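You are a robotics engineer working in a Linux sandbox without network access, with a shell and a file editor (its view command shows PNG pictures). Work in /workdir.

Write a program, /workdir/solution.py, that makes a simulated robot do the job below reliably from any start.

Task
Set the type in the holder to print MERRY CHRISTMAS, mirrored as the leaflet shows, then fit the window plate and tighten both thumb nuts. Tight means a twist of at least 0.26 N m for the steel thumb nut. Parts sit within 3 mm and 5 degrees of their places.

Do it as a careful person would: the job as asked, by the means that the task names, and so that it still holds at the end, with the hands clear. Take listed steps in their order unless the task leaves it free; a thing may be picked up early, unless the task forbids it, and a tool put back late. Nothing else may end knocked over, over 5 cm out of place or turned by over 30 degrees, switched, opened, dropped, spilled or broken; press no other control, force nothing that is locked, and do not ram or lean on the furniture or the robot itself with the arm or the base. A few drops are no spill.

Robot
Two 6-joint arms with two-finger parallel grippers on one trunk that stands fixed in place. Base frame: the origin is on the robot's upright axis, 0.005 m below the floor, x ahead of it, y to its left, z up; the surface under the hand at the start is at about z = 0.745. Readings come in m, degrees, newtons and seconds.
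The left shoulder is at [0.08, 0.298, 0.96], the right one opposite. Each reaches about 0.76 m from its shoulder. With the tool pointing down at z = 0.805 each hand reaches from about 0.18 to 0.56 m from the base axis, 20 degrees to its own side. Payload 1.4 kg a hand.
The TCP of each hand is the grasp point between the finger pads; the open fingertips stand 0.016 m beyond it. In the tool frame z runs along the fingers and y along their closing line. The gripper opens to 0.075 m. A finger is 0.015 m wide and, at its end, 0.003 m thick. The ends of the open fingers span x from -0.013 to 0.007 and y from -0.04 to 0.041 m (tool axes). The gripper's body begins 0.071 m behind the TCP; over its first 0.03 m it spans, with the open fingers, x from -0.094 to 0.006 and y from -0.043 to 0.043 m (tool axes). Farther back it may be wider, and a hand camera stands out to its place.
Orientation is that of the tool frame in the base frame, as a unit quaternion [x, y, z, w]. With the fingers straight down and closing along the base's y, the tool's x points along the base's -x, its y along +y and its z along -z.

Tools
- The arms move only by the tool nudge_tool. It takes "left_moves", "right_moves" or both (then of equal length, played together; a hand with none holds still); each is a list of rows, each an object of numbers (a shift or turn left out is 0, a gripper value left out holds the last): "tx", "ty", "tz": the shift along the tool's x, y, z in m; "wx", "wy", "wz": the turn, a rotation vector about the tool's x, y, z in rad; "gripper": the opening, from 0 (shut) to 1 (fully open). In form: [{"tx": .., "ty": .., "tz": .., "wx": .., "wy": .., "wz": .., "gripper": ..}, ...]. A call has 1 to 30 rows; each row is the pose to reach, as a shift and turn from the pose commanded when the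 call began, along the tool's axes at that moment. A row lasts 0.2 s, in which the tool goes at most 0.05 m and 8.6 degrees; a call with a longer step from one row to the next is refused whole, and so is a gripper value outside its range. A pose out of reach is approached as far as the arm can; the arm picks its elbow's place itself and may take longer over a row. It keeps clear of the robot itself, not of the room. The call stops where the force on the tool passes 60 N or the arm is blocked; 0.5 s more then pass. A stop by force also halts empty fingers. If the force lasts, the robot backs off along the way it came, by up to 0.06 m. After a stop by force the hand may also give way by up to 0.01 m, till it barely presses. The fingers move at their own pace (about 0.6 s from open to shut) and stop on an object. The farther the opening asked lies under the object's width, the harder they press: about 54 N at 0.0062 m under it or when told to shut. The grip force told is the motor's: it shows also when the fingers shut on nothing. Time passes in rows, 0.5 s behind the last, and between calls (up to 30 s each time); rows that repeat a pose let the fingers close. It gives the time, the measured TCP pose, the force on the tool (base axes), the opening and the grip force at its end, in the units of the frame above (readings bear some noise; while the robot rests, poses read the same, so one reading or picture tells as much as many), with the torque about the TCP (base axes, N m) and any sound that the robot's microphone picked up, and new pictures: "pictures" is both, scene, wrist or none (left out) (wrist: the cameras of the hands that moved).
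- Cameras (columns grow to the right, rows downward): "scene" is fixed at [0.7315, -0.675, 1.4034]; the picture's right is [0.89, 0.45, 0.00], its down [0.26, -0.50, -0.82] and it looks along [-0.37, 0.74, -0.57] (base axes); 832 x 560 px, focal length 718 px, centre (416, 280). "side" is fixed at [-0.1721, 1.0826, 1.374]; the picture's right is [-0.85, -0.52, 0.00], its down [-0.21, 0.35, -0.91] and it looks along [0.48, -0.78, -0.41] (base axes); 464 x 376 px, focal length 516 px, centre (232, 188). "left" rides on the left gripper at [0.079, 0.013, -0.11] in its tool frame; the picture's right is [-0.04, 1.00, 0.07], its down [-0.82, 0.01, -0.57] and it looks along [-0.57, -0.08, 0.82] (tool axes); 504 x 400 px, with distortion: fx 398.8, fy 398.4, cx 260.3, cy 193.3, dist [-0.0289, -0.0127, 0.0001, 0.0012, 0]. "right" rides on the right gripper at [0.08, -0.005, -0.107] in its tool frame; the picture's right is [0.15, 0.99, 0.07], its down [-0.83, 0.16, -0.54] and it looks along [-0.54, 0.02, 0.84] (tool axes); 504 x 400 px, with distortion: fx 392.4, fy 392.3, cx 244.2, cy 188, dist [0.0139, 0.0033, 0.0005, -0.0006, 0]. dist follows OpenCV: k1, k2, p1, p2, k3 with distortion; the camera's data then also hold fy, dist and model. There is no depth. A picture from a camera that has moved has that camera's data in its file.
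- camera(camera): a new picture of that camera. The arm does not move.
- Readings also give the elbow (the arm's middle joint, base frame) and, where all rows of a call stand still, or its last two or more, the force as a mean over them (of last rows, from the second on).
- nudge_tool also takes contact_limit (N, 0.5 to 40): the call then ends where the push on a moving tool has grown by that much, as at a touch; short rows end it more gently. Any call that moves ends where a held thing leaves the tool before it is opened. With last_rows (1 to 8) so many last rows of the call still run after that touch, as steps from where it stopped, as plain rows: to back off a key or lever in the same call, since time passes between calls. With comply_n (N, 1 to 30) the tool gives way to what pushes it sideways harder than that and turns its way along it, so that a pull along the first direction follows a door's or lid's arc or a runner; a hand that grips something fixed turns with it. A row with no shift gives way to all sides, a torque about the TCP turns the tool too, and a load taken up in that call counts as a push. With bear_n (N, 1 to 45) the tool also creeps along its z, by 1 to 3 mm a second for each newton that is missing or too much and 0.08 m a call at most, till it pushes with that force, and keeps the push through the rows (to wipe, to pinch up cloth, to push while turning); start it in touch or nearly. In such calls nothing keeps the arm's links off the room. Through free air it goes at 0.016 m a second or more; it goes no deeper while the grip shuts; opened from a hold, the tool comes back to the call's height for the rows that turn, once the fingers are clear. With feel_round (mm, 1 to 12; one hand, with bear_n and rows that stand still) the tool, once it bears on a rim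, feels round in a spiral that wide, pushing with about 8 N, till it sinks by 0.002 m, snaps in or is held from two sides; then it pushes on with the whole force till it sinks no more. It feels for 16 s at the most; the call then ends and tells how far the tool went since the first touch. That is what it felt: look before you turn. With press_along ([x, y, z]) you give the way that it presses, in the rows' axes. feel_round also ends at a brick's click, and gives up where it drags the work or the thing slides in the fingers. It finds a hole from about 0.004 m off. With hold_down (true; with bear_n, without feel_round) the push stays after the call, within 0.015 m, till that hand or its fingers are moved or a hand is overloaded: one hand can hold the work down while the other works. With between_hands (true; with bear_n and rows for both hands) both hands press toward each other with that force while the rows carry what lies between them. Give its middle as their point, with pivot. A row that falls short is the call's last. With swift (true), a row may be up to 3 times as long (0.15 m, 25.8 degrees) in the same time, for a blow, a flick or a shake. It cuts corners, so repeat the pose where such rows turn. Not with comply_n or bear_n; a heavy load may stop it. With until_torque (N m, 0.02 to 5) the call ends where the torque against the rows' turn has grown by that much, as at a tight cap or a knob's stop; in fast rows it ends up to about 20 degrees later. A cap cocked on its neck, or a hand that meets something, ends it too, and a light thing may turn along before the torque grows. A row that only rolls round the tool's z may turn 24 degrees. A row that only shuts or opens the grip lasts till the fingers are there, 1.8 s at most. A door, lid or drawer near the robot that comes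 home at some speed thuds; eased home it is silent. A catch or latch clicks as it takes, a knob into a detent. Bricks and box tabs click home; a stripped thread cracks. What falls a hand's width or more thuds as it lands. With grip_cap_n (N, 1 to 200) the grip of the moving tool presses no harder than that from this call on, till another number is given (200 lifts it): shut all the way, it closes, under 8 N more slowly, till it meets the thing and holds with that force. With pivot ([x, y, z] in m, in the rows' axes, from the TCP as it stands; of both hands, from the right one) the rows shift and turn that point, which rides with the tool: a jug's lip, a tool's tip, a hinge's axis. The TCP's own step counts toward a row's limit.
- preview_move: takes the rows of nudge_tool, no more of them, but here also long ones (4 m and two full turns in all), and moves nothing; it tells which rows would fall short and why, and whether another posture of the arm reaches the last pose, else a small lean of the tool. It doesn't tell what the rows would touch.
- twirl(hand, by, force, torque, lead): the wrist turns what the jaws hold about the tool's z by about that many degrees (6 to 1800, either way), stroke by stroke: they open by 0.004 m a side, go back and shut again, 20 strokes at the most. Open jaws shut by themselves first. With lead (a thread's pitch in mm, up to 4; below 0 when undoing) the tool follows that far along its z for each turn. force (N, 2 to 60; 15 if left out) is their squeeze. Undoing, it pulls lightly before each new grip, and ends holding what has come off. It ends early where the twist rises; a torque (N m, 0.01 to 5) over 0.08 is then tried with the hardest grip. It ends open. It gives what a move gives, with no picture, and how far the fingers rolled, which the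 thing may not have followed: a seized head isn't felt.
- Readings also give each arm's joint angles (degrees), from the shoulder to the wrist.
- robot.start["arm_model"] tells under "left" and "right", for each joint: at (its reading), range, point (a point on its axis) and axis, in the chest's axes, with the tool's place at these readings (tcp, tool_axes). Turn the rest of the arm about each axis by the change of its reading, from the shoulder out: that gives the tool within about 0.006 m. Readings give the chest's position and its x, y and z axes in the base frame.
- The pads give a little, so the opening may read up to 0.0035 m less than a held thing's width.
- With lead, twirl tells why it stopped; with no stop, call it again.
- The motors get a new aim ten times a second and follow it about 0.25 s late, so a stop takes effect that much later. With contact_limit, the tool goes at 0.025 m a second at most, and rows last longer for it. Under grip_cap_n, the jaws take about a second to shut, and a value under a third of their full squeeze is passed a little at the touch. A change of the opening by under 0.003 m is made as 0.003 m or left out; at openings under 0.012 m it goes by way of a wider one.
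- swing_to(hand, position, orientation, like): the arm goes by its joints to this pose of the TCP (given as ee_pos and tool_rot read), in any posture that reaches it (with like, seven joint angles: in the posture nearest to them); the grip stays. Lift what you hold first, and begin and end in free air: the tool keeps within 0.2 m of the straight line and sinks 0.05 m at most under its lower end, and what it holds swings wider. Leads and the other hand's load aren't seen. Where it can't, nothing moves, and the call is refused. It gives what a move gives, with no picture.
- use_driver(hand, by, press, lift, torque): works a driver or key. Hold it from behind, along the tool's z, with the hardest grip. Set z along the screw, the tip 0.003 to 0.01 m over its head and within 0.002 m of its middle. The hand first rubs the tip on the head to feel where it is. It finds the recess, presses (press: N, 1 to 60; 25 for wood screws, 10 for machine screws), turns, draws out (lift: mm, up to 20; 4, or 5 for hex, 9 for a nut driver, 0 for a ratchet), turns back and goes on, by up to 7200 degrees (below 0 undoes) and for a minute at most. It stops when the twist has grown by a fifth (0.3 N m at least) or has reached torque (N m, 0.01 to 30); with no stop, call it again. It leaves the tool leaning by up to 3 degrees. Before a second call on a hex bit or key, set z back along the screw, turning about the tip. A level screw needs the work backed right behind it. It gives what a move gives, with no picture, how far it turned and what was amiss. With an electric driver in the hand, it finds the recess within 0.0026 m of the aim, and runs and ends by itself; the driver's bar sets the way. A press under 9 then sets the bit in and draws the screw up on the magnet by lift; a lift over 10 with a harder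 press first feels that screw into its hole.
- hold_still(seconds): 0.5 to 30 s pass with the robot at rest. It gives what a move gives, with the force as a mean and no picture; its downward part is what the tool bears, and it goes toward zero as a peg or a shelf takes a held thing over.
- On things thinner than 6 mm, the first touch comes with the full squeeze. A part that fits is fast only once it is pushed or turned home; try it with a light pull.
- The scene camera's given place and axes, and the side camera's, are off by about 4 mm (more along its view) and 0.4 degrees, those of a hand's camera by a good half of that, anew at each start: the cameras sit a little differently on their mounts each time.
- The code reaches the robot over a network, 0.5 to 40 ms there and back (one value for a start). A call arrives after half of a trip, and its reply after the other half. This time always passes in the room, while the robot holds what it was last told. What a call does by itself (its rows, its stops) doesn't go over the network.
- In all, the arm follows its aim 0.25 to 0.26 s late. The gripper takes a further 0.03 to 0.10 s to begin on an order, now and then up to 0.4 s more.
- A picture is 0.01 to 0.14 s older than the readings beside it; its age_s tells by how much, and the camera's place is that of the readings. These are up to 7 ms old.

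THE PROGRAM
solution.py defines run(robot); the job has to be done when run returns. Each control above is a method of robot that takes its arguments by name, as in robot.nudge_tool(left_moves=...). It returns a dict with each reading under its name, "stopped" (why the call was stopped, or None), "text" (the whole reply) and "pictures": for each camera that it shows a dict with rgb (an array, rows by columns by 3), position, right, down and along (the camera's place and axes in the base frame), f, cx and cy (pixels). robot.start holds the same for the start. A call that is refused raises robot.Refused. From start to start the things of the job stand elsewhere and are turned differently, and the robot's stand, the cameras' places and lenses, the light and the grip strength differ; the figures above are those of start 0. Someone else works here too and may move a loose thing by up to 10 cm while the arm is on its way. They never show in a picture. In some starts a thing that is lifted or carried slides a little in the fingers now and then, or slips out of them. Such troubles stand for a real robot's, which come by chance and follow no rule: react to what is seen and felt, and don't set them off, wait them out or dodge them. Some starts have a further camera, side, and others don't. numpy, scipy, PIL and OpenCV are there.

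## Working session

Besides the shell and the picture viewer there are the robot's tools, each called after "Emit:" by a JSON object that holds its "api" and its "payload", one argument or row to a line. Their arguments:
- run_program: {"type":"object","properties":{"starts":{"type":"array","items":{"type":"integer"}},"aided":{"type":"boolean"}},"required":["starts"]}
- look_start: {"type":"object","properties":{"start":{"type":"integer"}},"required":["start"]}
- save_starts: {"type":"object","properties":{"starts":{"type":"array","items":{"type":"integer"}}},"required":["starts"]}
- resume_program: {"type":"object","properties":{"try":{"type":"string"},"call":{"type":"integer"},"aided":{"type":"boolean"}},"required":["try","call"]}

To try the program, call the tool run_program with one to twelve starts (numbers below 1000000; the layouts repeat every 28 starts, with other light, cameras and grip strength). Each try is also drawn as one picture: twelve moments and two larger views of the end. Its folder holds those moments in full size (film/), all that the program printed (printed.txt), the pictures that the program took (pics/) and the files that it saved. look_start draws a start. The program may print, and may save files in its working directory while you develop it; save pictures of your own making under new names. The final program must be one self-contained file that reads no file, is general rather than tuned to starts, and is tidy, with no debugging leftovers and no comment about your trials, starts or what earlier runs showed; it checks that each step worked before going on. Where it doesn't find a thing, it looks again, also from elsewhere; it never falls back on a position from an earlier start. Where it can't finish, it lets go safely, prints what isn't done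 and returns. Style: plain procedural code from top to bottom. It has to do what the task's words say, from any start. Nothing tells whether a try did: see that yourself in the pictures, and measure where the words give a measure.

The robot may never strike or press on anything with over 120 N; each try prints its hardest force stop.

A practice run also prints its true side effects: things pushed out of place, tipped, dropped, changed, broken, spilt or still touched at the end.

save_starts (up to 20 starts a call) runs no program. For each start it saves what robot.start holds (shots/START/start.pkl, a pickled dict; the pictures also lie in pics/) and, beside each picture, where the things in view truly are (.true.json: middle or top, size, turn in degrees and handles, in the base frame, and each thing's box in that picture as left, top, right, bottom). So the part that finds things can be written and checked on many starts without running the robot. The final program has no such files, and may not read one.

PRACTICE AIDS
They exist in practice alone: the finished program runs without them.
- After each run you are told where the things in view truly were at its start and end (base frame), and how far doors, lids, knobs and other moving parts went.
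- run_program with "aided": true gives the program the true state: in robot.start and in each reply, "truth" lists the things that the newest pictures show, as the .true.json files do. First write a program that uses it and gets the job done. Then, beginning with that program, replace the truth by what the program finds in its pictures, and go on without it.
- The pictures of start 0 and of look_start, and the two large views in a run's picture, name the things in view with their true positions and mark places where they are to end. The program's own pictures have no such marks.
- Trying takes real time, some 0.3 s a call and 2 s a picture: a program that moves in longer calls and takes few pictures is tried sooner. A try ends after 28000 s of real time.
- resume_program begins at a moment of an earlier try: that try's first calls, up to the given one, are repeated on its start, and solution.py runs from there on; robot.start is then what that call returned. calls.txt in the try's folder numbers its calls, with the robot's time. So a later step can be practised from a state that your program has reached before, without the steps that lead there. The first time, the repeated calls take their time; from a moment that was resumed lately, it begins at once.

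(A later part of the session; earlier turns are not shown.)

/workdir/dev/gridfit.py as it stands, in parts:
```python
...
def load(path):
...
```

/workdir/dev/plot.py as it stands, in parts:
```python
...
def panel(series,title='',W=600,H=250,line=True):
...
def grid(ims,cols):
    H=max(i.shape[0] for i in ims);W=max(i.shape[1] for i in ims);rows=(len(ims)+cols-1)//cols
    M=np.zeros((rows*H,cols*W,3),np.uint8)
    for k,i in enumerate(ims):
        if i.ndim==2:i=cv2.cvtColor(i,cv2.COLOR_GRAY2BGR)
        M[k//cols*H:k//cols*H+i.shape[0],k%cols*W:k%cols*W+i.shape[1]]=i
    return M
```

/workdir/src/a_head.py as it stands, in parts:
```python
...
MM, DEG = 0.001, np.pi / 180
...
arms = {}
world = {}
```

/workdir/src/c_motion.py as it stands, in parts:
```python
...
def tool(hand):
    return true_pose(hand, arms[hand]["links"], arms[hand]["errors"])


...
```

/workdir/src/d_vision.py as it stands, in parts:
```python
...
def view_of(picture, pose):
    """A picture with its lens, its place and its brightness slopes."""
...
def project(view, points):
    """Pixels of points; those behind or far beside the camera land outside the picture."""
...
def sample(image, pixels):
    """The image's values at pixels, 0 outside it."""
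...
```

```bash
cd /workdir && cat dev/build.py dev/logwrap.py dev/lib.py dev/e1.py dev/m1.py dev/tr.py dev/mont.py
```

```text
"""build.py [final] [extra.py] [state=RUN:CALL]"""
import sys,glob,re,pickle,base64,zlib
s=''.join(open(f).read() for f in sorted(glob.glob('/workdir/src/*.py')))
if 'final' in sys.argv:
    s=re.sub(r'^ *(dbg|mark)\(.*\n','',s,flags=re.M).rstrip()+'\n'
else:
    for a in sys.argv[1:]:
        if a.startswith('state='):
            r,c=a[6:].split(':');st=pickle.load(open(f'/workdir/runs/{r}/log.pkl','rb'))[2][int(c)]
            s+=f'''
def restore(robot):
    import pickle,base64,zlib
    a,w=pickle.loads(zlib.decompress(base64.b64decode({base64.b64encode(zlib.compress(st))!r})))
    arms.update(a);world.update(w);world['robot']=robot
'''
        else: s+=open(a).read()
    s+=open('/workdir/dev/logwrap.py').read()
compile(s,'solution.py','exec');open('/workdir/solution.py','w').write(s);print(len(s.splitlines()),'lines')

# ---- development logging
import pickle as _pk, time as _tm, traceback as _tb, builtins as _bi
_LOG=[];_TXT=[];_STATE={}
def dbg(*a):
    with np.printoptions(precision=2,suppress=True,linewidth=200):
        _TXT.append('[%d] '%len(_LOG)+' '.join('%.3g'%x if isinstance(x,(float,np.floating)) else str(x) for x in a))
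class _Rec:
    def __init__(s,r): s._r=r;s.start=r.start;s.Refused=r.Refused
    def __getattr__(s,n):
        def f(**k):
            try: r=getattr(s._r,n)(**k)
            except s._r.Refused as e:
                _LOG.append((n,k,str(e)));dbg('REFUSED',n,e);raise
            _LOG.append((n,k,_pack(r)))
            if r.get('stopped'): dbg('STOPPED',r['stopped'])
            odd={a:b for a,b in r.items() if not a.startswith(('left_','right_','chest','left joints allow','right joints allow')) and a not in('stopped','text','pictures','clock','taken','truth')}
            if odd: dbg('SAID',n,odd)
            return r
        return f
def _pack(r):
    d={a:b for a,b in r.items() if a not in('text','pictures')}
    d['pictures']={k:dict(c,rgb=cv2.imencode('.png',c['rgb'])[1]) for k,c in r.get('pictures',{}).items()}
    return d
def mark(name):
    _STATE[len(_LOG)]=_pk.dumps((arms,{k:v for k,v in world.items() if k not in('robot','views')}));dbg('MARK',name)
_run=run
def run(robot):
    t=_tm.time();c=_tm.process_time()
    try: _run(_Rec(robot))
    except Exception: dbg(_tb.format_exc());_bi.print(_tb.format_exc()[-300:])
    _bi.print('real %.0f cpu %.0f'%(_tm.time()-t,_tm.process_time()-c))
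    _pk.dump((_pack(robot.start),_LOG,_STATE),open('log.pkl','wb'));open('dbg.txt','w').write('\n'.join(_TXT)+'\n')
import os;os.environ['OMP_NUM_THREADS']=os.environ['OPENBLAS_NUM_THREADS']='1'
import glob,sys,pickle,time
for _f in sorted(glob.glob('/workdir/src/*.py')): exec(compile(open(_f).read(),_f,'exec'))
from plot import panel,grid
from tr import things
np.set_printoptions(precision=2,suppress=True,linewidth=170)
def oldviews(s):
    import gridfit
    M,log=gridfit.load(f'/workdir/runs/007_start{s}/log.pkl');P=pickle.load(open(f'/workdir/dev/P{s}.pkl','rb'));V=[]
    for i,(t,R) in P.items():
        v=view_of(log[i]['pictures'][log[i]['h']],pose_of(t,R));v['hand']=log[i]['h'];v['log']=log[i];V.append(v)
    return V
def draw(view,items,zoom=2,centre=None,half=None,gain=1.3):
    im=view['rgb'];o=np.zeros(2)
    if centre is not None:
        c=project(view,np.array(centre,float)).round();o=c-half;im=cv2.getRectSubPix(im.astype(np.uint8),(2*half+1,2*half+1),tuple(map(float,c)))
    im=cv2.convertScaleAbs(cv2.resize(im,None,fx=zoom,fy=zoom,interpolation=cv2.INTER_CUBIC).clip(0,255),alpha=gain)[...,::-1].copy()
    for k,(sh,pose,*cov) in enumerate(items):
        e=in_sight(view,sh,pose,*cov)
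        for p in (project(view,apply(pose,e[:,:3]))-o+.5)*zoom-.5: cv2.circle(im,tuple((p*16).round().astype(int).tolist()),14,[(0,255,0),(255,0,255),(0,255,255),(255,255,0)][k%4],-1,cv2.LINE_AA,4)
    return im
def run(robot):
    wake(robot);rng=np.random.default_rng(int(abs(robot.start['left_ee_pos'][1])*1e4))
    for h in HANDS: swing(h,rest_pose(h))
    take_readings(robot.hold_still(seconds=.5))
    def go(h,T,w=None):
        q,room=inverse(h,T)
        if room<0: dbg('unreach');return False
        joint_move(h,q,w);dbg('big',(arms[h]['q']-q)/DEG);return True
    go('right',tool_pose((0.36,-0.05,1.0),90*DEG,70*DEG),.075)
    for yaw,w in((0,.075),(0,0),(-45,0),(-90,0),(-90,.075),(-130,.075),(40,.075),(80,.075),(80,0)):
        if go('left',tool_pose((0.36,0.10,0.95),yaw*DEG,0),w): grip('left',w);look('right');look('left');mark('hand')
    go('right',rest_pose('right'))
    for h in HANDS:
        for r,yaw,pitch in((0.3,0,0),(0.46,-60,15),(0.62,0,40)):
            az=-20*DEG*SIDE[h]
            go(h,tool_pose(np.r_[SHOULDER[h][:2]+r*np.array([np.cos(az),np.sin(az)]),0.89],az+yaw*DEG*SIDE[h],pitch*DEG),.03)
            q0=arms[h]['q'].copy()
            for k in range(45):
                q=arms[h]['q'];n=1 if k%5<3 else 2 if k%5==3 else 4
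                sg=np.where(np.abs(q-q0)>1.*DEG,-np.sign(q-q0),rng.choice([-1,1],6))
                d=sg*rng.uniform(.05,{1:.7,2:1.5,4:3}[n],6)*DEG*(rng.random(6)<.7)
                follow(h,q+d*np.arange(1,n+1)[:,None]/n)
                _STATE['s%d'%len(_LOG)]=(h,n,q,d,arms[h]['q'].copy())
                if r==.46: look(h)
        go(h,rest_pose(h))
from lib import *
UP=(0,0,1)
def lin(a,b,n,face=(0,0,0)): return edge_line(a,b,norm(np.subtract(a,b))/n,face)
def loop(c,z,n,face=(0,0,0)): return np.vstack([lin((*a,z),(*b,z),n[i%len(n)],face) for i,(a,b) in enumerate(zip(c,c[1:]+c[:1]))])
def holder(d,u):
    W,L1,L2,w,y1,y2,dep,H=d
    E=[loop(rectangle(130,W),0,(50,16),UP),loop(rectangle(L1,w,y1)[::-1],0,(30,6),UP),loop(rectangle(L2,w,y2)[::-1],0,(24,6),UP),loop(rectangle(L1,w,y1),-dep,(30,6),UP),loop(rectangle(L2,w,y2),-dep,(24,6),UP),loop(rectangle(130,W),-H,(50,16))]
    B=[box(130,W,-H,-dep),box(130,(y2-y1)/2-w,-H,0),np.array([[-130,-W,-H],[130,y1-w,0]]),np.array([[-130,y2+w,-H],[130,W,0]])]
    for s in(1,-1): B+=[box((130-L1)/2,W,-H,0,s*(130+L1)/2),box((130-L2)/2,W/2,-H,0,s*(130+L2)/2,W/2)]
    return shape_of(E,B,u)
def plate(d,u):
    L,W,TL,TW,L1,L2,w,y,hx,hr,th=d
    out=[(-L,-W),(L,-W),(L,-TW),(TL,-TW),(TL,TW),(L,TW),(L,W),(-L,W),(-L,TW),(-TL,TW),(-TL,-TW),(-L,-TW)]
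    E=[]
    for z in(0,-th): E+=[loop(out,z,(30,4,6,6,6,4)),loop(rectangle(L1,w,-y),z,(30,5)),loop(rectangle(L2,w,y),z,(24,5))]
    E+=[loop(circle(hr,12,s*hx)[::-1],0,(1,),UP) for s in(1,-1)]
    B=[box(TL,y-w,-th,0)]
    for s in(1,-1): B+=[box(L,(W-y-w)/2,-th,0,0,s*(W+y+w)/2),box((L-L1)/2,W,-th,0,s*(L+L1)/2),box((L-L2)/2,W/2,-th,0,s*(L+L2)/2,W/2),box((TL-L1)/2,TW,-th,0,s*(TL+L1)/2)]
    return shape_of(E,B,u)
def block(d,u):
    a,b,c,f,h,pa,pb,ph=d
    E=[loop(rectangle(a,b),0,(6,8)),loop(rectangle(pa,pb),ph,(6,6),UP)]
    for s in(1,-1):
        E+=[lin((-a,s*b,f),(a,s*b,f),6),lin((-a,s*c,f),(a,s*c,f),6)]
        for t in(1,-1): E+=[lin((t*a,s*c,f+1),(t*a,s*c,h),8),lin((t*a,s*b,0),(t*a,s*b,f),2)]
    return shape_of(E,[box(a,b,0,f),box(a,c,0,h),box(pa,pb,0,ph)],u)
def measure(fn,d,obs,spread,iters=(3,2,1.5,1.5)):
    d=np.array(d,float)
    for reach in iters:
        H=np.eye(len(d))*.1;g=np.zeros(len(d))
        for o in obs:
            v,pose,u,p0=o;sh=fn(d,u);sh['edges']=np.c_[sh['edges'],np.arange(len(sh['edges']))]
            o[1]=pose=fit([v],sh,pose,spread,(reach,),prior=p0)[0]
            e=in_sight(v,sh,pose)
            if len(e)<20: continue
            pts,n,found,w=edge_matches(v,e,pose,reach);I=e[:,9].astype(int);px=project(v,pts);miss=((found-px)*n).sum(1);w=w/(1+(miss/.4/reach)**2)/.5
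            Jd=np.array([((project(v,apply(pose,fn(d+.01*x,u)['edges'][I,:3]))-px)*n).sum(1)/.01 for x in np.eye(len(d))]).T
            Jp=np.array([((project(v,apply(displaced(pose,1e-5*x),e[:,:3]))-px)*n).sum(1)/1e-5 for x in np.eye(6)]).T
            A=(Jp.T*w)@Jp+np.diag(1/np.square(spread));B=(Jd.T*w)@Jp
            H+=(Jd.T*w)@Jd-B@inv(A)@B.T;g+=Jd.T@(w*miss)
        d+=np.linalg.solve(H,g)
    return d
if __name__=='__main__':
  for s in map(int,sys.argv[1:]):
    V=oldviews(s);T=things(s);H=T[0];u=H['size'][0]/260
    for v in V: v['free'][200:]=0
    d0=[42,78.3,61,12.8,-20.5,20.5,5,21];sh=holder(d0,u);obs=[];sp=np.array([.01,.01,.002,.002,.002,.03])
    p0=shift(*H['centre'][:2],H['foot_top_z'][0]+21*u)@spin(2,H['yaw']*DEG)
    for v in V:
        p=fit([v],sh,p0,sp,(8,5,3,2))[0]
        if merit([v],sh,p)>.4 and len(in_sight(v,sh,p))>150: obs.append([v,p,u,p0])
    print(s,'holder W,L1,L2,w,y1,y2,dep,H',len(obs),measure(holder,d0,obs,sp),'z',np.median([o[1][2,3]-p0[2,3] for o in obs])*1000)
    d0=[8.5,12.5,9.5,5,26.5,8,9,28];sh=block(d0,u);obs=[];sp=np.array([.01,.01,.0003,.001,.001,.02])
    for t in T[1:]:
        if t['tilt']>2: continue
        p0=shift(*t['centre'][:2],t['foot_top_z'][0])@spin(2,t['yaw']*DEG)
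        for v in V:
            if norm(p0[:3,3]-v['pose'][:3,3])<.27 and len(in_sight(v,sh,p0))>70:
                S=square_shifts(.004,.0005);m=merits([v],sh,p0,S)
                if m.max()>.4: obs.append([v,shift(*S[m.argmax()])@p0,u,p0])
    print(s,'block a,b,c,f,h,pa,pb,ph',len(obs),measure(block,d0,obs,sp,(2,1.5,1.5)))
    d0=[98.5,40,134,18,82,64.5,11,20.5,116,3.5,4];sh=plate(d0,u);obs=[];sp=np.array([.01,.01,.0005,.002,.002,.03])
    S=square_shifts(.06,.003);best=[]
    p0=shift(H['centre'][0]+.13,H['centre'][1],H['foot_top_z'][0]+.011)
    W=sorted(V,key=lambda v:-len(in_sight(v,sh,p0@spin(2,-np.pi/2))))[:14]
    for yaw in range(-120,-60,2):
        p=p0@spin(2,yaw*DEG);m=merits(W[:2],dict(sh,edges=sh['edges'][::3]),p,S);best.append((m.max(),shift(*S[m.argmax()])@p))
    p0=max(best,key=lambda b:b[0])[1]
    p0=max([fit(W,sh,p0@spin(2,a),[.01,.01,.005,.01,.01,.05],(6,4,3,2,2))[0] for a in(0,np.pi)],key=lambda p:merit(W,sh,p))
    print(s,'plate L,W,TL,TW,L1,L2,w,y,hx,hr,th',measure(plate,d0,[[v,p0,u,p0] for v in W],sp),p0[:2,3],heading(p0)/DEG,'z',(p0[2,3]-H['foot_top_z'][0])*1000,merit(W,sh,p0))
import json,glob,numpy as np
def things(s):
    T=json.load(open(f'/workdir/shots/{s}/pics/000_scene.true.json'))['things']
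    for t in T: t['ch']=t['name'].split()[1].upper() if 'letter' in t['name'] else '*' if 'snow' in t['name'] else 'holder'
    return T
import sys,cv2,numpy as np,os
# mont.py out cols scale files...
out,cols,sc=sys.argv[1],int(sys.argv[2]),float(sys.argv[3])
ims=[]
for f in sys.argv[4:]:
    im=cv2.imread(f);im=cv2.resize(im,None,fx=sc,fy=sc,interpolation=cv2.INTER_CUBIC if sc>1 else cv2.INTER_AREA)
    cv2.putText(im,os.path.basename(f)[:-4],(3,14),0,0.5,(0,255,255),1);ims.append(im)
H=max(i.shape[0] for i in ims);W=max(i.shape[1] for i in ims)
rows=(len(ims)+cols-1)//cols
M=np.zeros((rows*H,cols*W,3),np.uint8)
for k,i in enumerate(ims): M[k//cols*H:k//cols*H+i.shape[0],k%cols*W:k%cols*W+i.shape[1]]=i
cv2.imwrite(out,M,[cv2.IMWRITE_JPEG_QUALITY,93])
```

Emit:
{"api": "run_program", "payload": {
  "starts": [7,21,18]
}}

```text
start 7: the program ran to its end; ended at 459 s after 412 calls; force stops 0; side effects: none; picture: runs/008_start7/film.png
truly, at the start (base frame, m): wooden type holder middle [0.49, -0.079, 0.756], turned -107.0 degrees; snowflake type block middle [0.286, 0.199, 0.744], turned -127.0 degrees; letter m type block middle [0.312, -0.236, 0.744], turned -89.0 degrees; letter e type block middle [0.534, -0.282, 0.752], turned -31.0 degrees; letter r type block middle [0.342, 0.14, 0.744], turned 132.0 degrees; letter r type block middle [0.348, -0.031, 0.744], turned 171.0 degrees; letter y type block middle [0.291, -0.362, 0.744], turned -152.0 degrees; snowflake type block middle [0.381, 0.146, 0.739], turned -47.0 degrees; letter c type block middle [0.407, -0.366, 0.752], turned -161.0 degrees; letter h type block middle [0.559, 0.065, 0.752], turned -160.0 degrees; letter r type block middle [0.392, 0.27, 0.744], turned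 -43.0 degrees; letter i type block middle [0.439, -0.456, 0.744], turned -58.0 degrees; letter s type block middle [0.422, -0.038, 0.752], turned -108.0 degrees; letter t type block middle [0.38, -0.046, 0.739], turned -33.0 degrees; letter m type block middle [0.369, 0.032, 0.744], turned -35.0 degrees; letter a type block middle [0.514, 0.172, 0.752], turned 160.0 degrees
truly, at the end (base frame, m): wooden type holder middle [0.49, -0.079, 0.756], turned -107.0 degrees; snowflake type block middle [0.286, 0.199, 0.744], turned -127.0 degrees; letter m type block middle [0.312, -0.236, 0.744], turned -89.0 degrees; letter e type block middle [0.534, -0.282, 0.752], turned -31.0 degrees; letter r type block middle [0.342, 0.14, 0.744], turned 132.0 degrees; letter r type block middle [0.348, -0.031, 0.744], turned 171.0 degrees; letter y type block middle [0.291, -0.362, 0.744], turned -152.0 degrees; snowflake type block middle [0.381, 0.146, 0.739], turned -47.0 degrees; letter c type block middle [0.407, -0.366, 0.752], turned -161.0 degrees; letter h type block middle [0.559, 0.065, 0.752], turned -160.0 degrees; letter r type block middle [0.392, 0.27, 0.744], turned -43.0 degrees; letter i type block middle [0.439, -0.456, 0.744], turned -58.0 degrees; letter s type block middle [0.422, -0.038, 0.752], turned -108.0 degrees; letter t type block middle [0.38, -0.046, 0.739], turned -33.0 degrees; letter m type block middle [0.369, 0.032, 0.744], turned -35.0 degrees; letter a type block middle [0.514, 0.172, 0.752], turned 160.0 degrees
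real 254 cpu 4

start 21: the program ran to its end; ended at 449 s after 412 calls; force stops 0; side effects: none; picture: runs/008_start21/film.png
truly, at the start (base frame, m): wooden type holder middle [0.542, -0.008, 0.76], turned -76.0 degrees; snowflake type block middle [0.332, 0.225, 0.748], turned -140.0 degrees; letter m type block middle [0.48, -0.168, 0.756], turned 128.0 degrees; letter e type block middle [0.474, 0.202, 0.756], turned -173.0 degrees; letter r type block middle [0.334, -0.004, 0.748], turned -157.0 degrees; letter r type block middle [0.465, -0.23, 0.742], turned 40.0 degrees; letter y type block middle [0.735, -0.225, 0.756], turned 34.0 degrees; snowflake type block middle [0.374, -0.052, 0.748], turned -3.0 degrees; letter c type block middle [0.555, 0.244, 0.756], turned -153.0 degrees; letter h type block middle [0.538, -0.402, 0.745], turned -169.0 degrees; letter r type block middle [0.389, 0.022, 0.745], turned -67.0 degrees; letter i type block middle [0.35, -0.099, 0.748], turned 101.0 degrees; letter s type block middle [0.281, 0.081, 0.748], turned 159.0 degrees; letter t type block middle [0.42, -0.119, 0.745], turned 113.0 degrees; letter m type block middle [0.55, 0.154, 0.756], turned -163.0 degrees; letter a type block middle [0.55, -0.33, 0.756], turned 73.0 degrees
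truly, at the end (base frame, m): wooden type holder middle [0.542, -0.008, 0.76], turned -76.0 degrees; snowflake type block middle [0.332, 0.225, 0.748], turned -140.0 degrees; letter m type block middle [0.48, -0.168, 0.756], turned 128.0 degrees; letter e type block middle [0.474, 0.202, 0.756], turned -173.0 degrees; letter r type block middle [0.334, -0.004, 0.748], turned -157.0 degrees; letter r type block middle [0.465, -0.23, 0.742], turned 40.0 degrees; letter y type block middle [0.735, -0.225, 0.756], turned 34.0 degrees; snowflake type block middle [0.374, -0.052, 0.748], turned -3.0 degrees; letter c type block middle [0.555, 0.244, 0.756], turned -153.0 degrees; letter h type block middle [0.538, -0.402, 0.745], turned -169.0 degrees; letter r type block middle [0.389, 0.022, 0.745], turned -67.0 degrees; letter i type block middle [0.35, -0.099, 0.748], turned 101.0 degrees; letter s type block middle [0.281, 0.081, 0.748], turned 159.0 degrees; letter t type block middle [0.42, -0.119, 0.745], turned 113.0 degrees; letter m type block middle [0.55, 0.154, 0.756], turned -163.0 degrees; letter a type block middle [0.55, -0.33, 0.756], turned 73.0 degrees
real 251 cpu 4

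start 18: the program ran to its end; ended at 447 s after 412 calls; force stops 0; side effects: none; picture: runs/008_start18/film.png
truly, at the start (base frame, m): wooden type holder middle [0.587, -0.007, 0.757], turned -86.0 degrees; snowflake type block middle [0.426, 0.058, 0.745], turned -176.0 degrees; letter m type block middle [0.491, -0.215, 0.745], turned -153.0 degrees; letter e type block middle [0.516, -0.112, 0.753], turned 101.0 degrees; letter r type block middle [0.402, -0.076, 0.745], turned -113.0 degrees; letter r type block middle [0.495, 0.067, 0.753], turned -28.0 degrees; letter y type block middle [0.35, -0.271, 0.745], turned 70.0 degrees; snowflake type block middle [0.416, 0.208, 0.739], turned -19.0 degrees; letter c type block middle [0.574, 0.196, 0.753], turned -86.0 degrees; letter h type block middle [0.449, -0.34, 0.745], turned -128.0 degrees; letter r type block middle [0.463, 0.172, 0.753], turned -2.0 degrees; letter i type block middle [0.521, -0.277, 0.753], turned 48.0 degrees; letter s type block middle [0.345, 0.156, 0.745], turned -50.0 degrees; letter t type block middle [0.734, 0.172, 0.753], turned -122.0 degrees; letter m type block middle [0.732, -0.296, 0.753], turned -89.0 degrees; letter a type block middle [0.745, -0.219, 0.753], turned 157.0 degrees
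truly, at the end (base frame, m): wooden type holder middle [0.587, -0.007, 0.757], turned -86.0 degrees; snowflake type block middle [0.426, 0.058, 0.745], turned -176.0 degrees; letter m type block middle [0.491, -0.215, 0.745], turned -153.0 degrees; letter e type block middle [0.516, -0.112, 0.753], turned 101.0 degrees; letter r type block middle [0.402, -0.076, 0.745], turned -113.0 degrees; letter r type block middle [0.495, 0.067, 0.753], turned -28.0 degrees; letter y type block middle [0.35, -0.271, 0.745], turned 70.0 degrees; snowflake type block middle [0.416, 0.208, 0.739], turned -19.0 degrees; letter c type block middle [0.574, 0.196, 0.753], turned -86.0 degrees; letter h type block middle [0.449, -0.34, 0.745], turned -128.0 degrees; letter r type block middle [0.463, 0.172, 0.753], turned -2.0 degrees; letter i type block middle [0.521, -0.277, 0.753], turned 48.0 degrees; letter s type block middle [0.345, 0.156, 0.745], turned -50.0 degrees; letter t type block middle [0.734, 0.172, 0.753], turned -122.0 degrees; letter m type block middle [0.732, -0.296, 0.753], turned -89.0 degrees; letter a type block middle [0.745, -0.219, 0.753], turned 157.0 degrees
real 250 cpu 4
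```

View /workdir/start0/pics/000_scene.png

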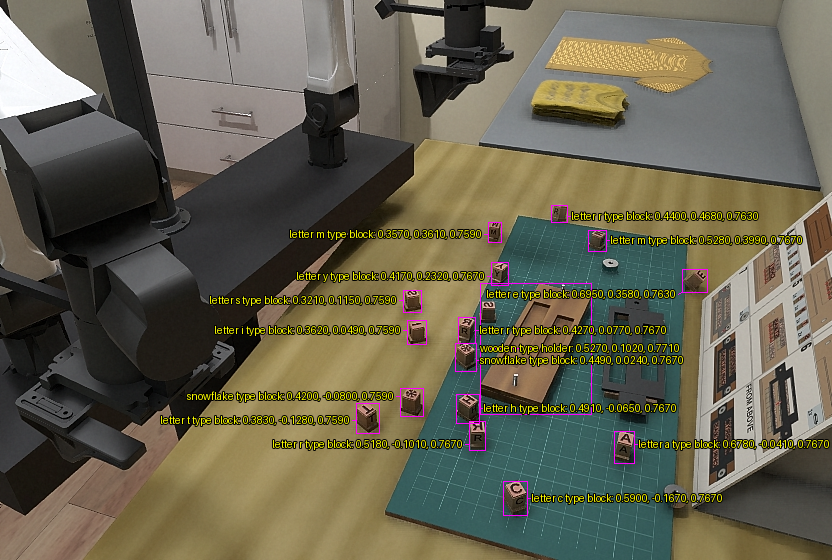

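```bash
cd /workdir && cat runs/008_start7/dbg.txt | head -50; ls runs/008_start7/pics | head -40; python dev/mont.py v/a.jpg 3 1 $(ls runs/008_start7/pics/*right.png | sed -n 2,10p)
```

```text
[5] big [-0.05  0.13  0.4  -0.19 -0.35  0.07]
[6] big [-0.01  0.17 -0.34  0.2   0.01  0.42]
[9] MARK hand
[10] big [-0.01  0.04  0.62 -0.12  0.01 -0.17]
[13] MARK hand
[14] big [ 0.19 -0.04 -0.43 -0.17 -0.01 -0.91]
[17] MARK hand
[18] big [ 0.28  0.02  0.29 -0.11  0.02 -1.02]
[21] MARK hand
[22] big [ 0.14  0.02  0.28 -0.12  0.    0.18]
[25] MARK hand
[26] big [ 0.28 -0.22  0.63 -0.22 -0.01 -1.3 ]
[29] MARK hand
[31] big [-0.25 -0.27 -0.09 -0.27  0.01  0.17]
[34] MARK hand
[35] big [-0.29 -0.13  0.53 -0.1   0.01  1.12]
[38] MARK hand
[39] big [-0.11  0.02 -0.    0.03  0.   -0.09]
[42] MARK hand
[44] big [ 0.16 -0.24  0.26  0.18 -0.22 -0.13]
[45] big [-0.13 -0.01 -0.01  0.26  0.08 -0.6 ]
[91] big [ 0.19 -0.2   0.11 -0.04 -0.02 -0.81]
[182] big [ 0.18  0.34  0.14  0.28 -0.11  0.6 ]
[228] big [-0.08 -0.05  0.09  0.21 -0.09  0.04]
[229] big [-0.12 -0.02  0.24 -0.19  0.69  0.  ]
[275] big [-0.17 -0.25  0.26  0.44  0.03  0.81]
[366] big [-0.09 -0.45  0.75 -0.52 -0.3  -0.9 ]
[412] big [-0.04  0.21  0.04  0.31 -0.02 -0.03]
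000_left.json
000_left.png
000_right.json
000_right.png
000_scene.json
000_scene.png
000_side.json
000_side.png
010_right.json
010_right.png
011_left.json
011_left.png
014_right.json
014_right.png
015_left.json
015_left.png
019_right.json
019_right.png
020_left.json
020_left.png
024_right.json
024_right.png
025_left.json
025_left.png
028_right.json
028_right.png
029_left.json
029_left.png
033_right.json
033_right.png
034_left.json
034_left.png
040_right.json
040_right.png
041_left.json
041_left.png
044_right.json
044_right.png
045_left.json
045_left.png
```

View /workdir/v/a.jpg

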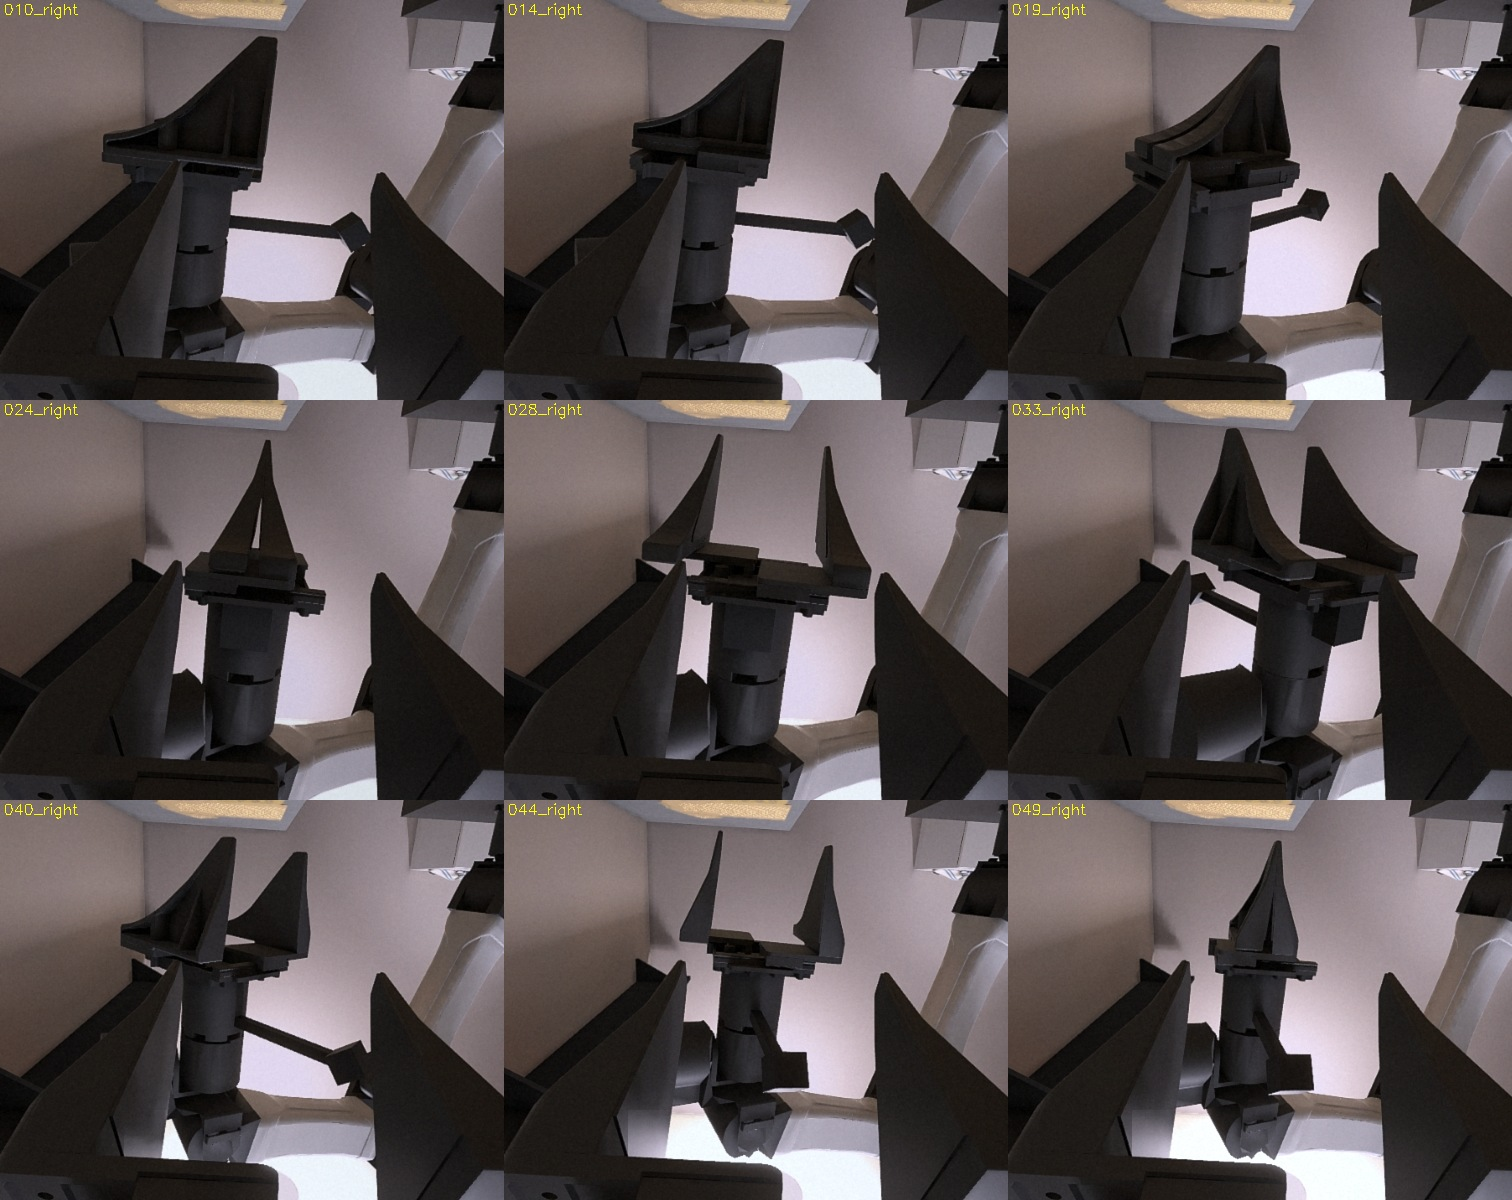

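```bash
cd /workdir && cat >> dev/lib.py <<'E'
class Log:
    """replay of a run's log"""
    def __init__(s,run):
        if not os.path.isdir(f'/workdir/runs/{run}'): run=os.path.basename(sorted(glob.glob(f'/workdir/runs/*_start{run}'))[-1])
        s.run=run;s.start,s.calls,s.state=pickle.load(open(f'/workdir/runs/{run}/log.pkl','rb'))
    def pic(s,i):
        (h,p),=s.calls[i][2]['pictures'].items();return h,dict(p,rgb=cv2.imdecode(p['rgb'],1))
    def restore(s,i):
        a,w=pickle.loads(s.state[i]);arms.update(a);world.update(w)
def dbg(*a): print(*['%.3g'%x if isinstance(x,(float,np.floating)) else x for x in a])
def mark(*a): pass
E
cat > dev/f1.py <<'E'
from lib import *
ims=[]
for run in('008_start7','008_start21'):
  L=Log(run);row=[]
  for i,ax in((13,0),(21,1),(42,1)):
    L.restore(i);h,p=L.pic(i-2);v=view_of(p,inv(tool('left'))@tool('right')@arms['right']['camera'])
    a,z=np.meshgrid(np.arange(-130,70,.25) if ax==0 else np.arange(-45,45,.25),np.arange(50,-100,-.25));P=np.stack([a,0*a,z] if ax==0 else [0*a,a,z],-1)*MM
    im=(sample(v['rgb'],project(v,P))/255)**.5*255;im=im.astype(np.uint8)[...,::-1].copy()
    im[::40]=im[::40]//2+[0,100,0];im[:,(20 if ax else 0)::40]=im[:,(20 if ax else 0)::40]//2+[0,100,0];row.append(im)
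  ims.append(np.hstack(row))
cv2.imwrite('../v/a.jpg',np.vstack(ims))
E
cd dev && python f1.py; cat plot.py
```

```text
import cv2,numpy as np
COL=[(200,0,0),(0,0,220),(0,150,0),(150,0,150),(0,150,200),(0,0,0)]
def panel(series,title='',W=600,H=250,line=True):
    im=np.full((H,W,3),255,np.uint8)
    S=[(np.arange(len(s)),np.asarray(s)) if not isinstance(s,tuple) else (np.asarray(s[0]),np.asarray(s[1])) for s in series]
    x0=min(s[0].min() for s in S);x1=max(s[0].max() for s in S);y0=min(s[1].min() for s in S);y1=max(s[1].max() for s in S)+1e-9
    fy=lambda y:H-15-(y-y0)/(y1-y0)*(H-35)
    if y0<0<y1: cv2.line(im,(0,int(fy(0))),(W,int(fy(0))),(200,200,200))
    for k,(x,y) in enumerate(S):
        P=np.c_[10+(x-x0)/(x1-x0+1e-12)*(W-20),fy(y)].astype(np.int32)
        if line: cv2.polylines(im,[P],False,COL[k%6],1,cv2.LINE_AA)
        for p in P: cv2.circle(im,tuple(map(int,p)),1 if line else 2,COL[k%6],-1)
    cv2.putText(im,f'{title} y[{y0:.3g},{y1:.3g}] x[{x0:.3g},{x1:.3g}]',(5,13),0,0.45,(0,0,0),1,cv2.LINE_AA)
    cv2.rectangle(im,(0,0),(W-1,H-1),(0,0,0))
    return im
def grid(ims,cols):
    H=max(i.shape[0] for i in ims);W=max(i.shape[1] for i in ims);rows=(len(ims)+cols-1)//cols
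    M=np.zeros((rows*H,cols*W,3),np.uint8)
    for k,i in enumerate(ims):
        if i.ndim==2:i=cv2.cvtColor(i,cv2.COLOR_GRAY2BGR)
        M[k//cols*H:k//cols*H+i.shape[0],k%cols*W:k%cols*W+i.shape[1]]=i
    return M
```

View /workdir/v/a.jpg

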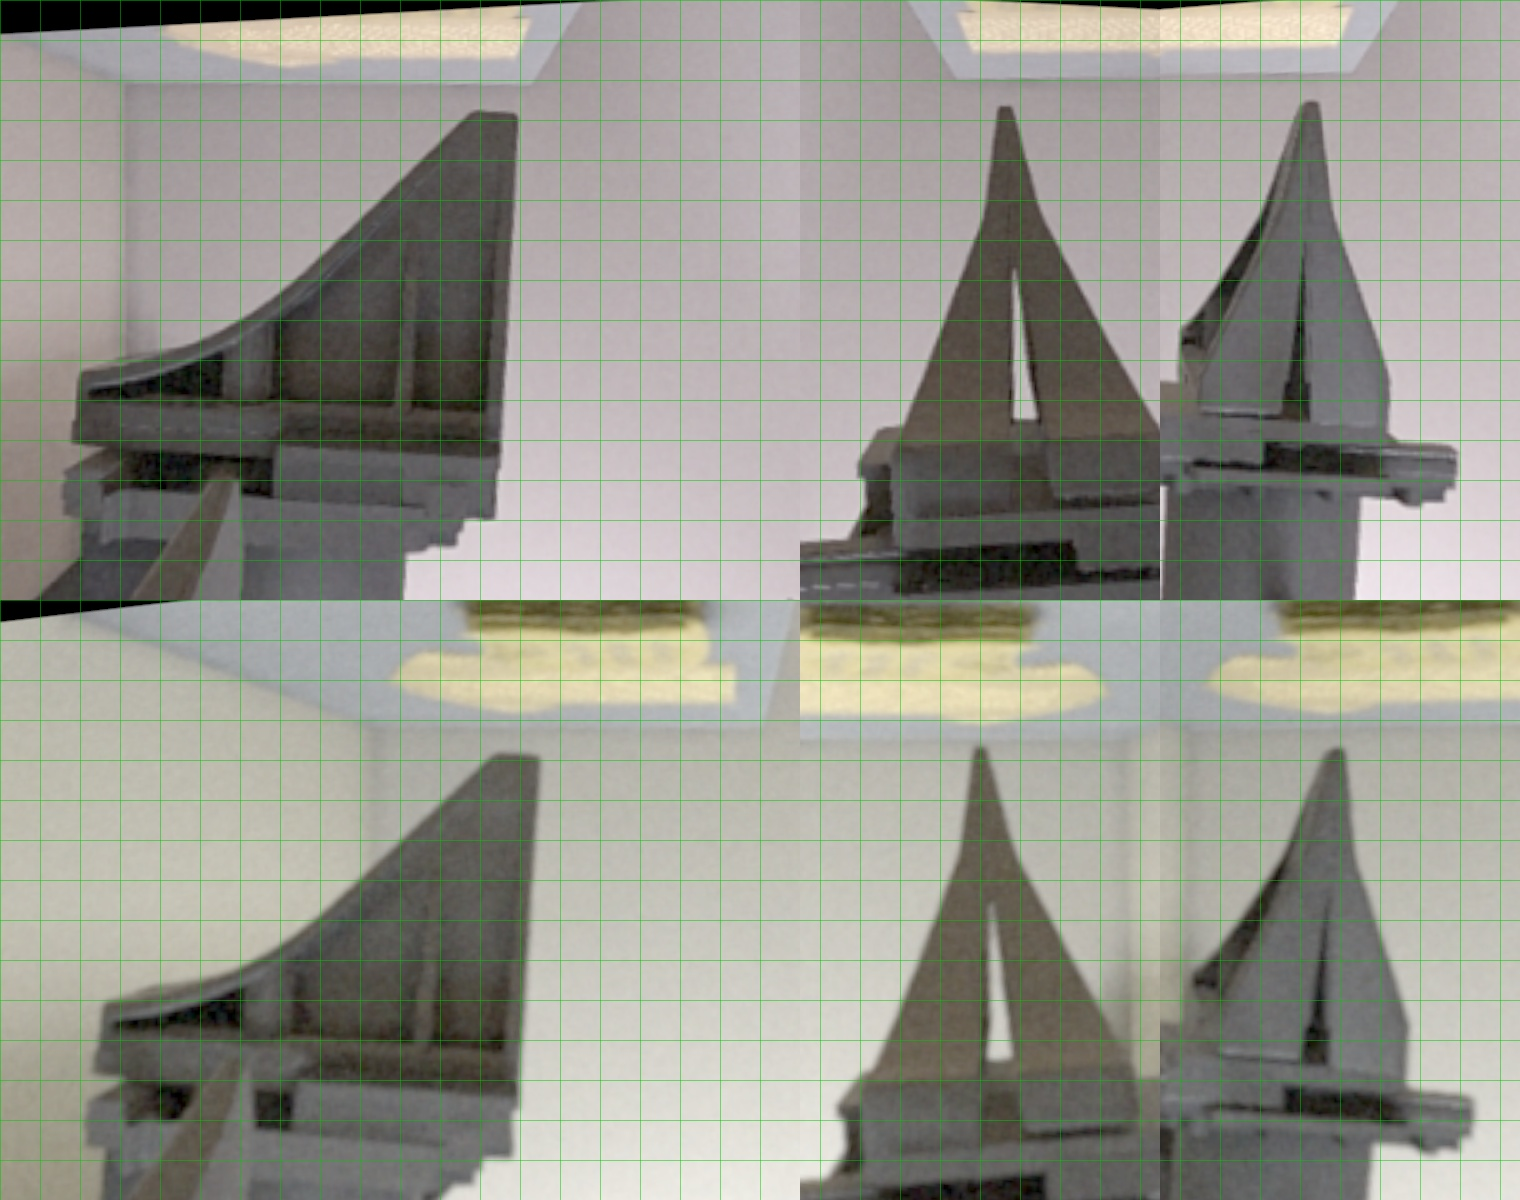

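```bash
cd /workdir
cat > dev/f2.py <<'E'
from lib import *
D=[]
for s in(7,21,18):
    L=Log(f'008_start{s}');S=[v for k,v in L.state.items() if isinstance(k,str)]
    for i,(h,n,q,d,q2) in enumerate(S): D.append((s,h,(i//45)%3,n,d/DEG,(q2-q)/DEG))
P=[]
for j in range(6):
    for n in(1,2,4):
        P.append(panel([tuple(np.array([(d[j],m[j]) for s,h,p,nn,d,m in D if nn==n and p==pp]).T) for pp in range(3)],f'j{j} n{n}',500,230,False))
cv2.imwrite('../v/a.png',grid(P,3))
E
cd dev && python f2.py
```

```text
(no output)
```

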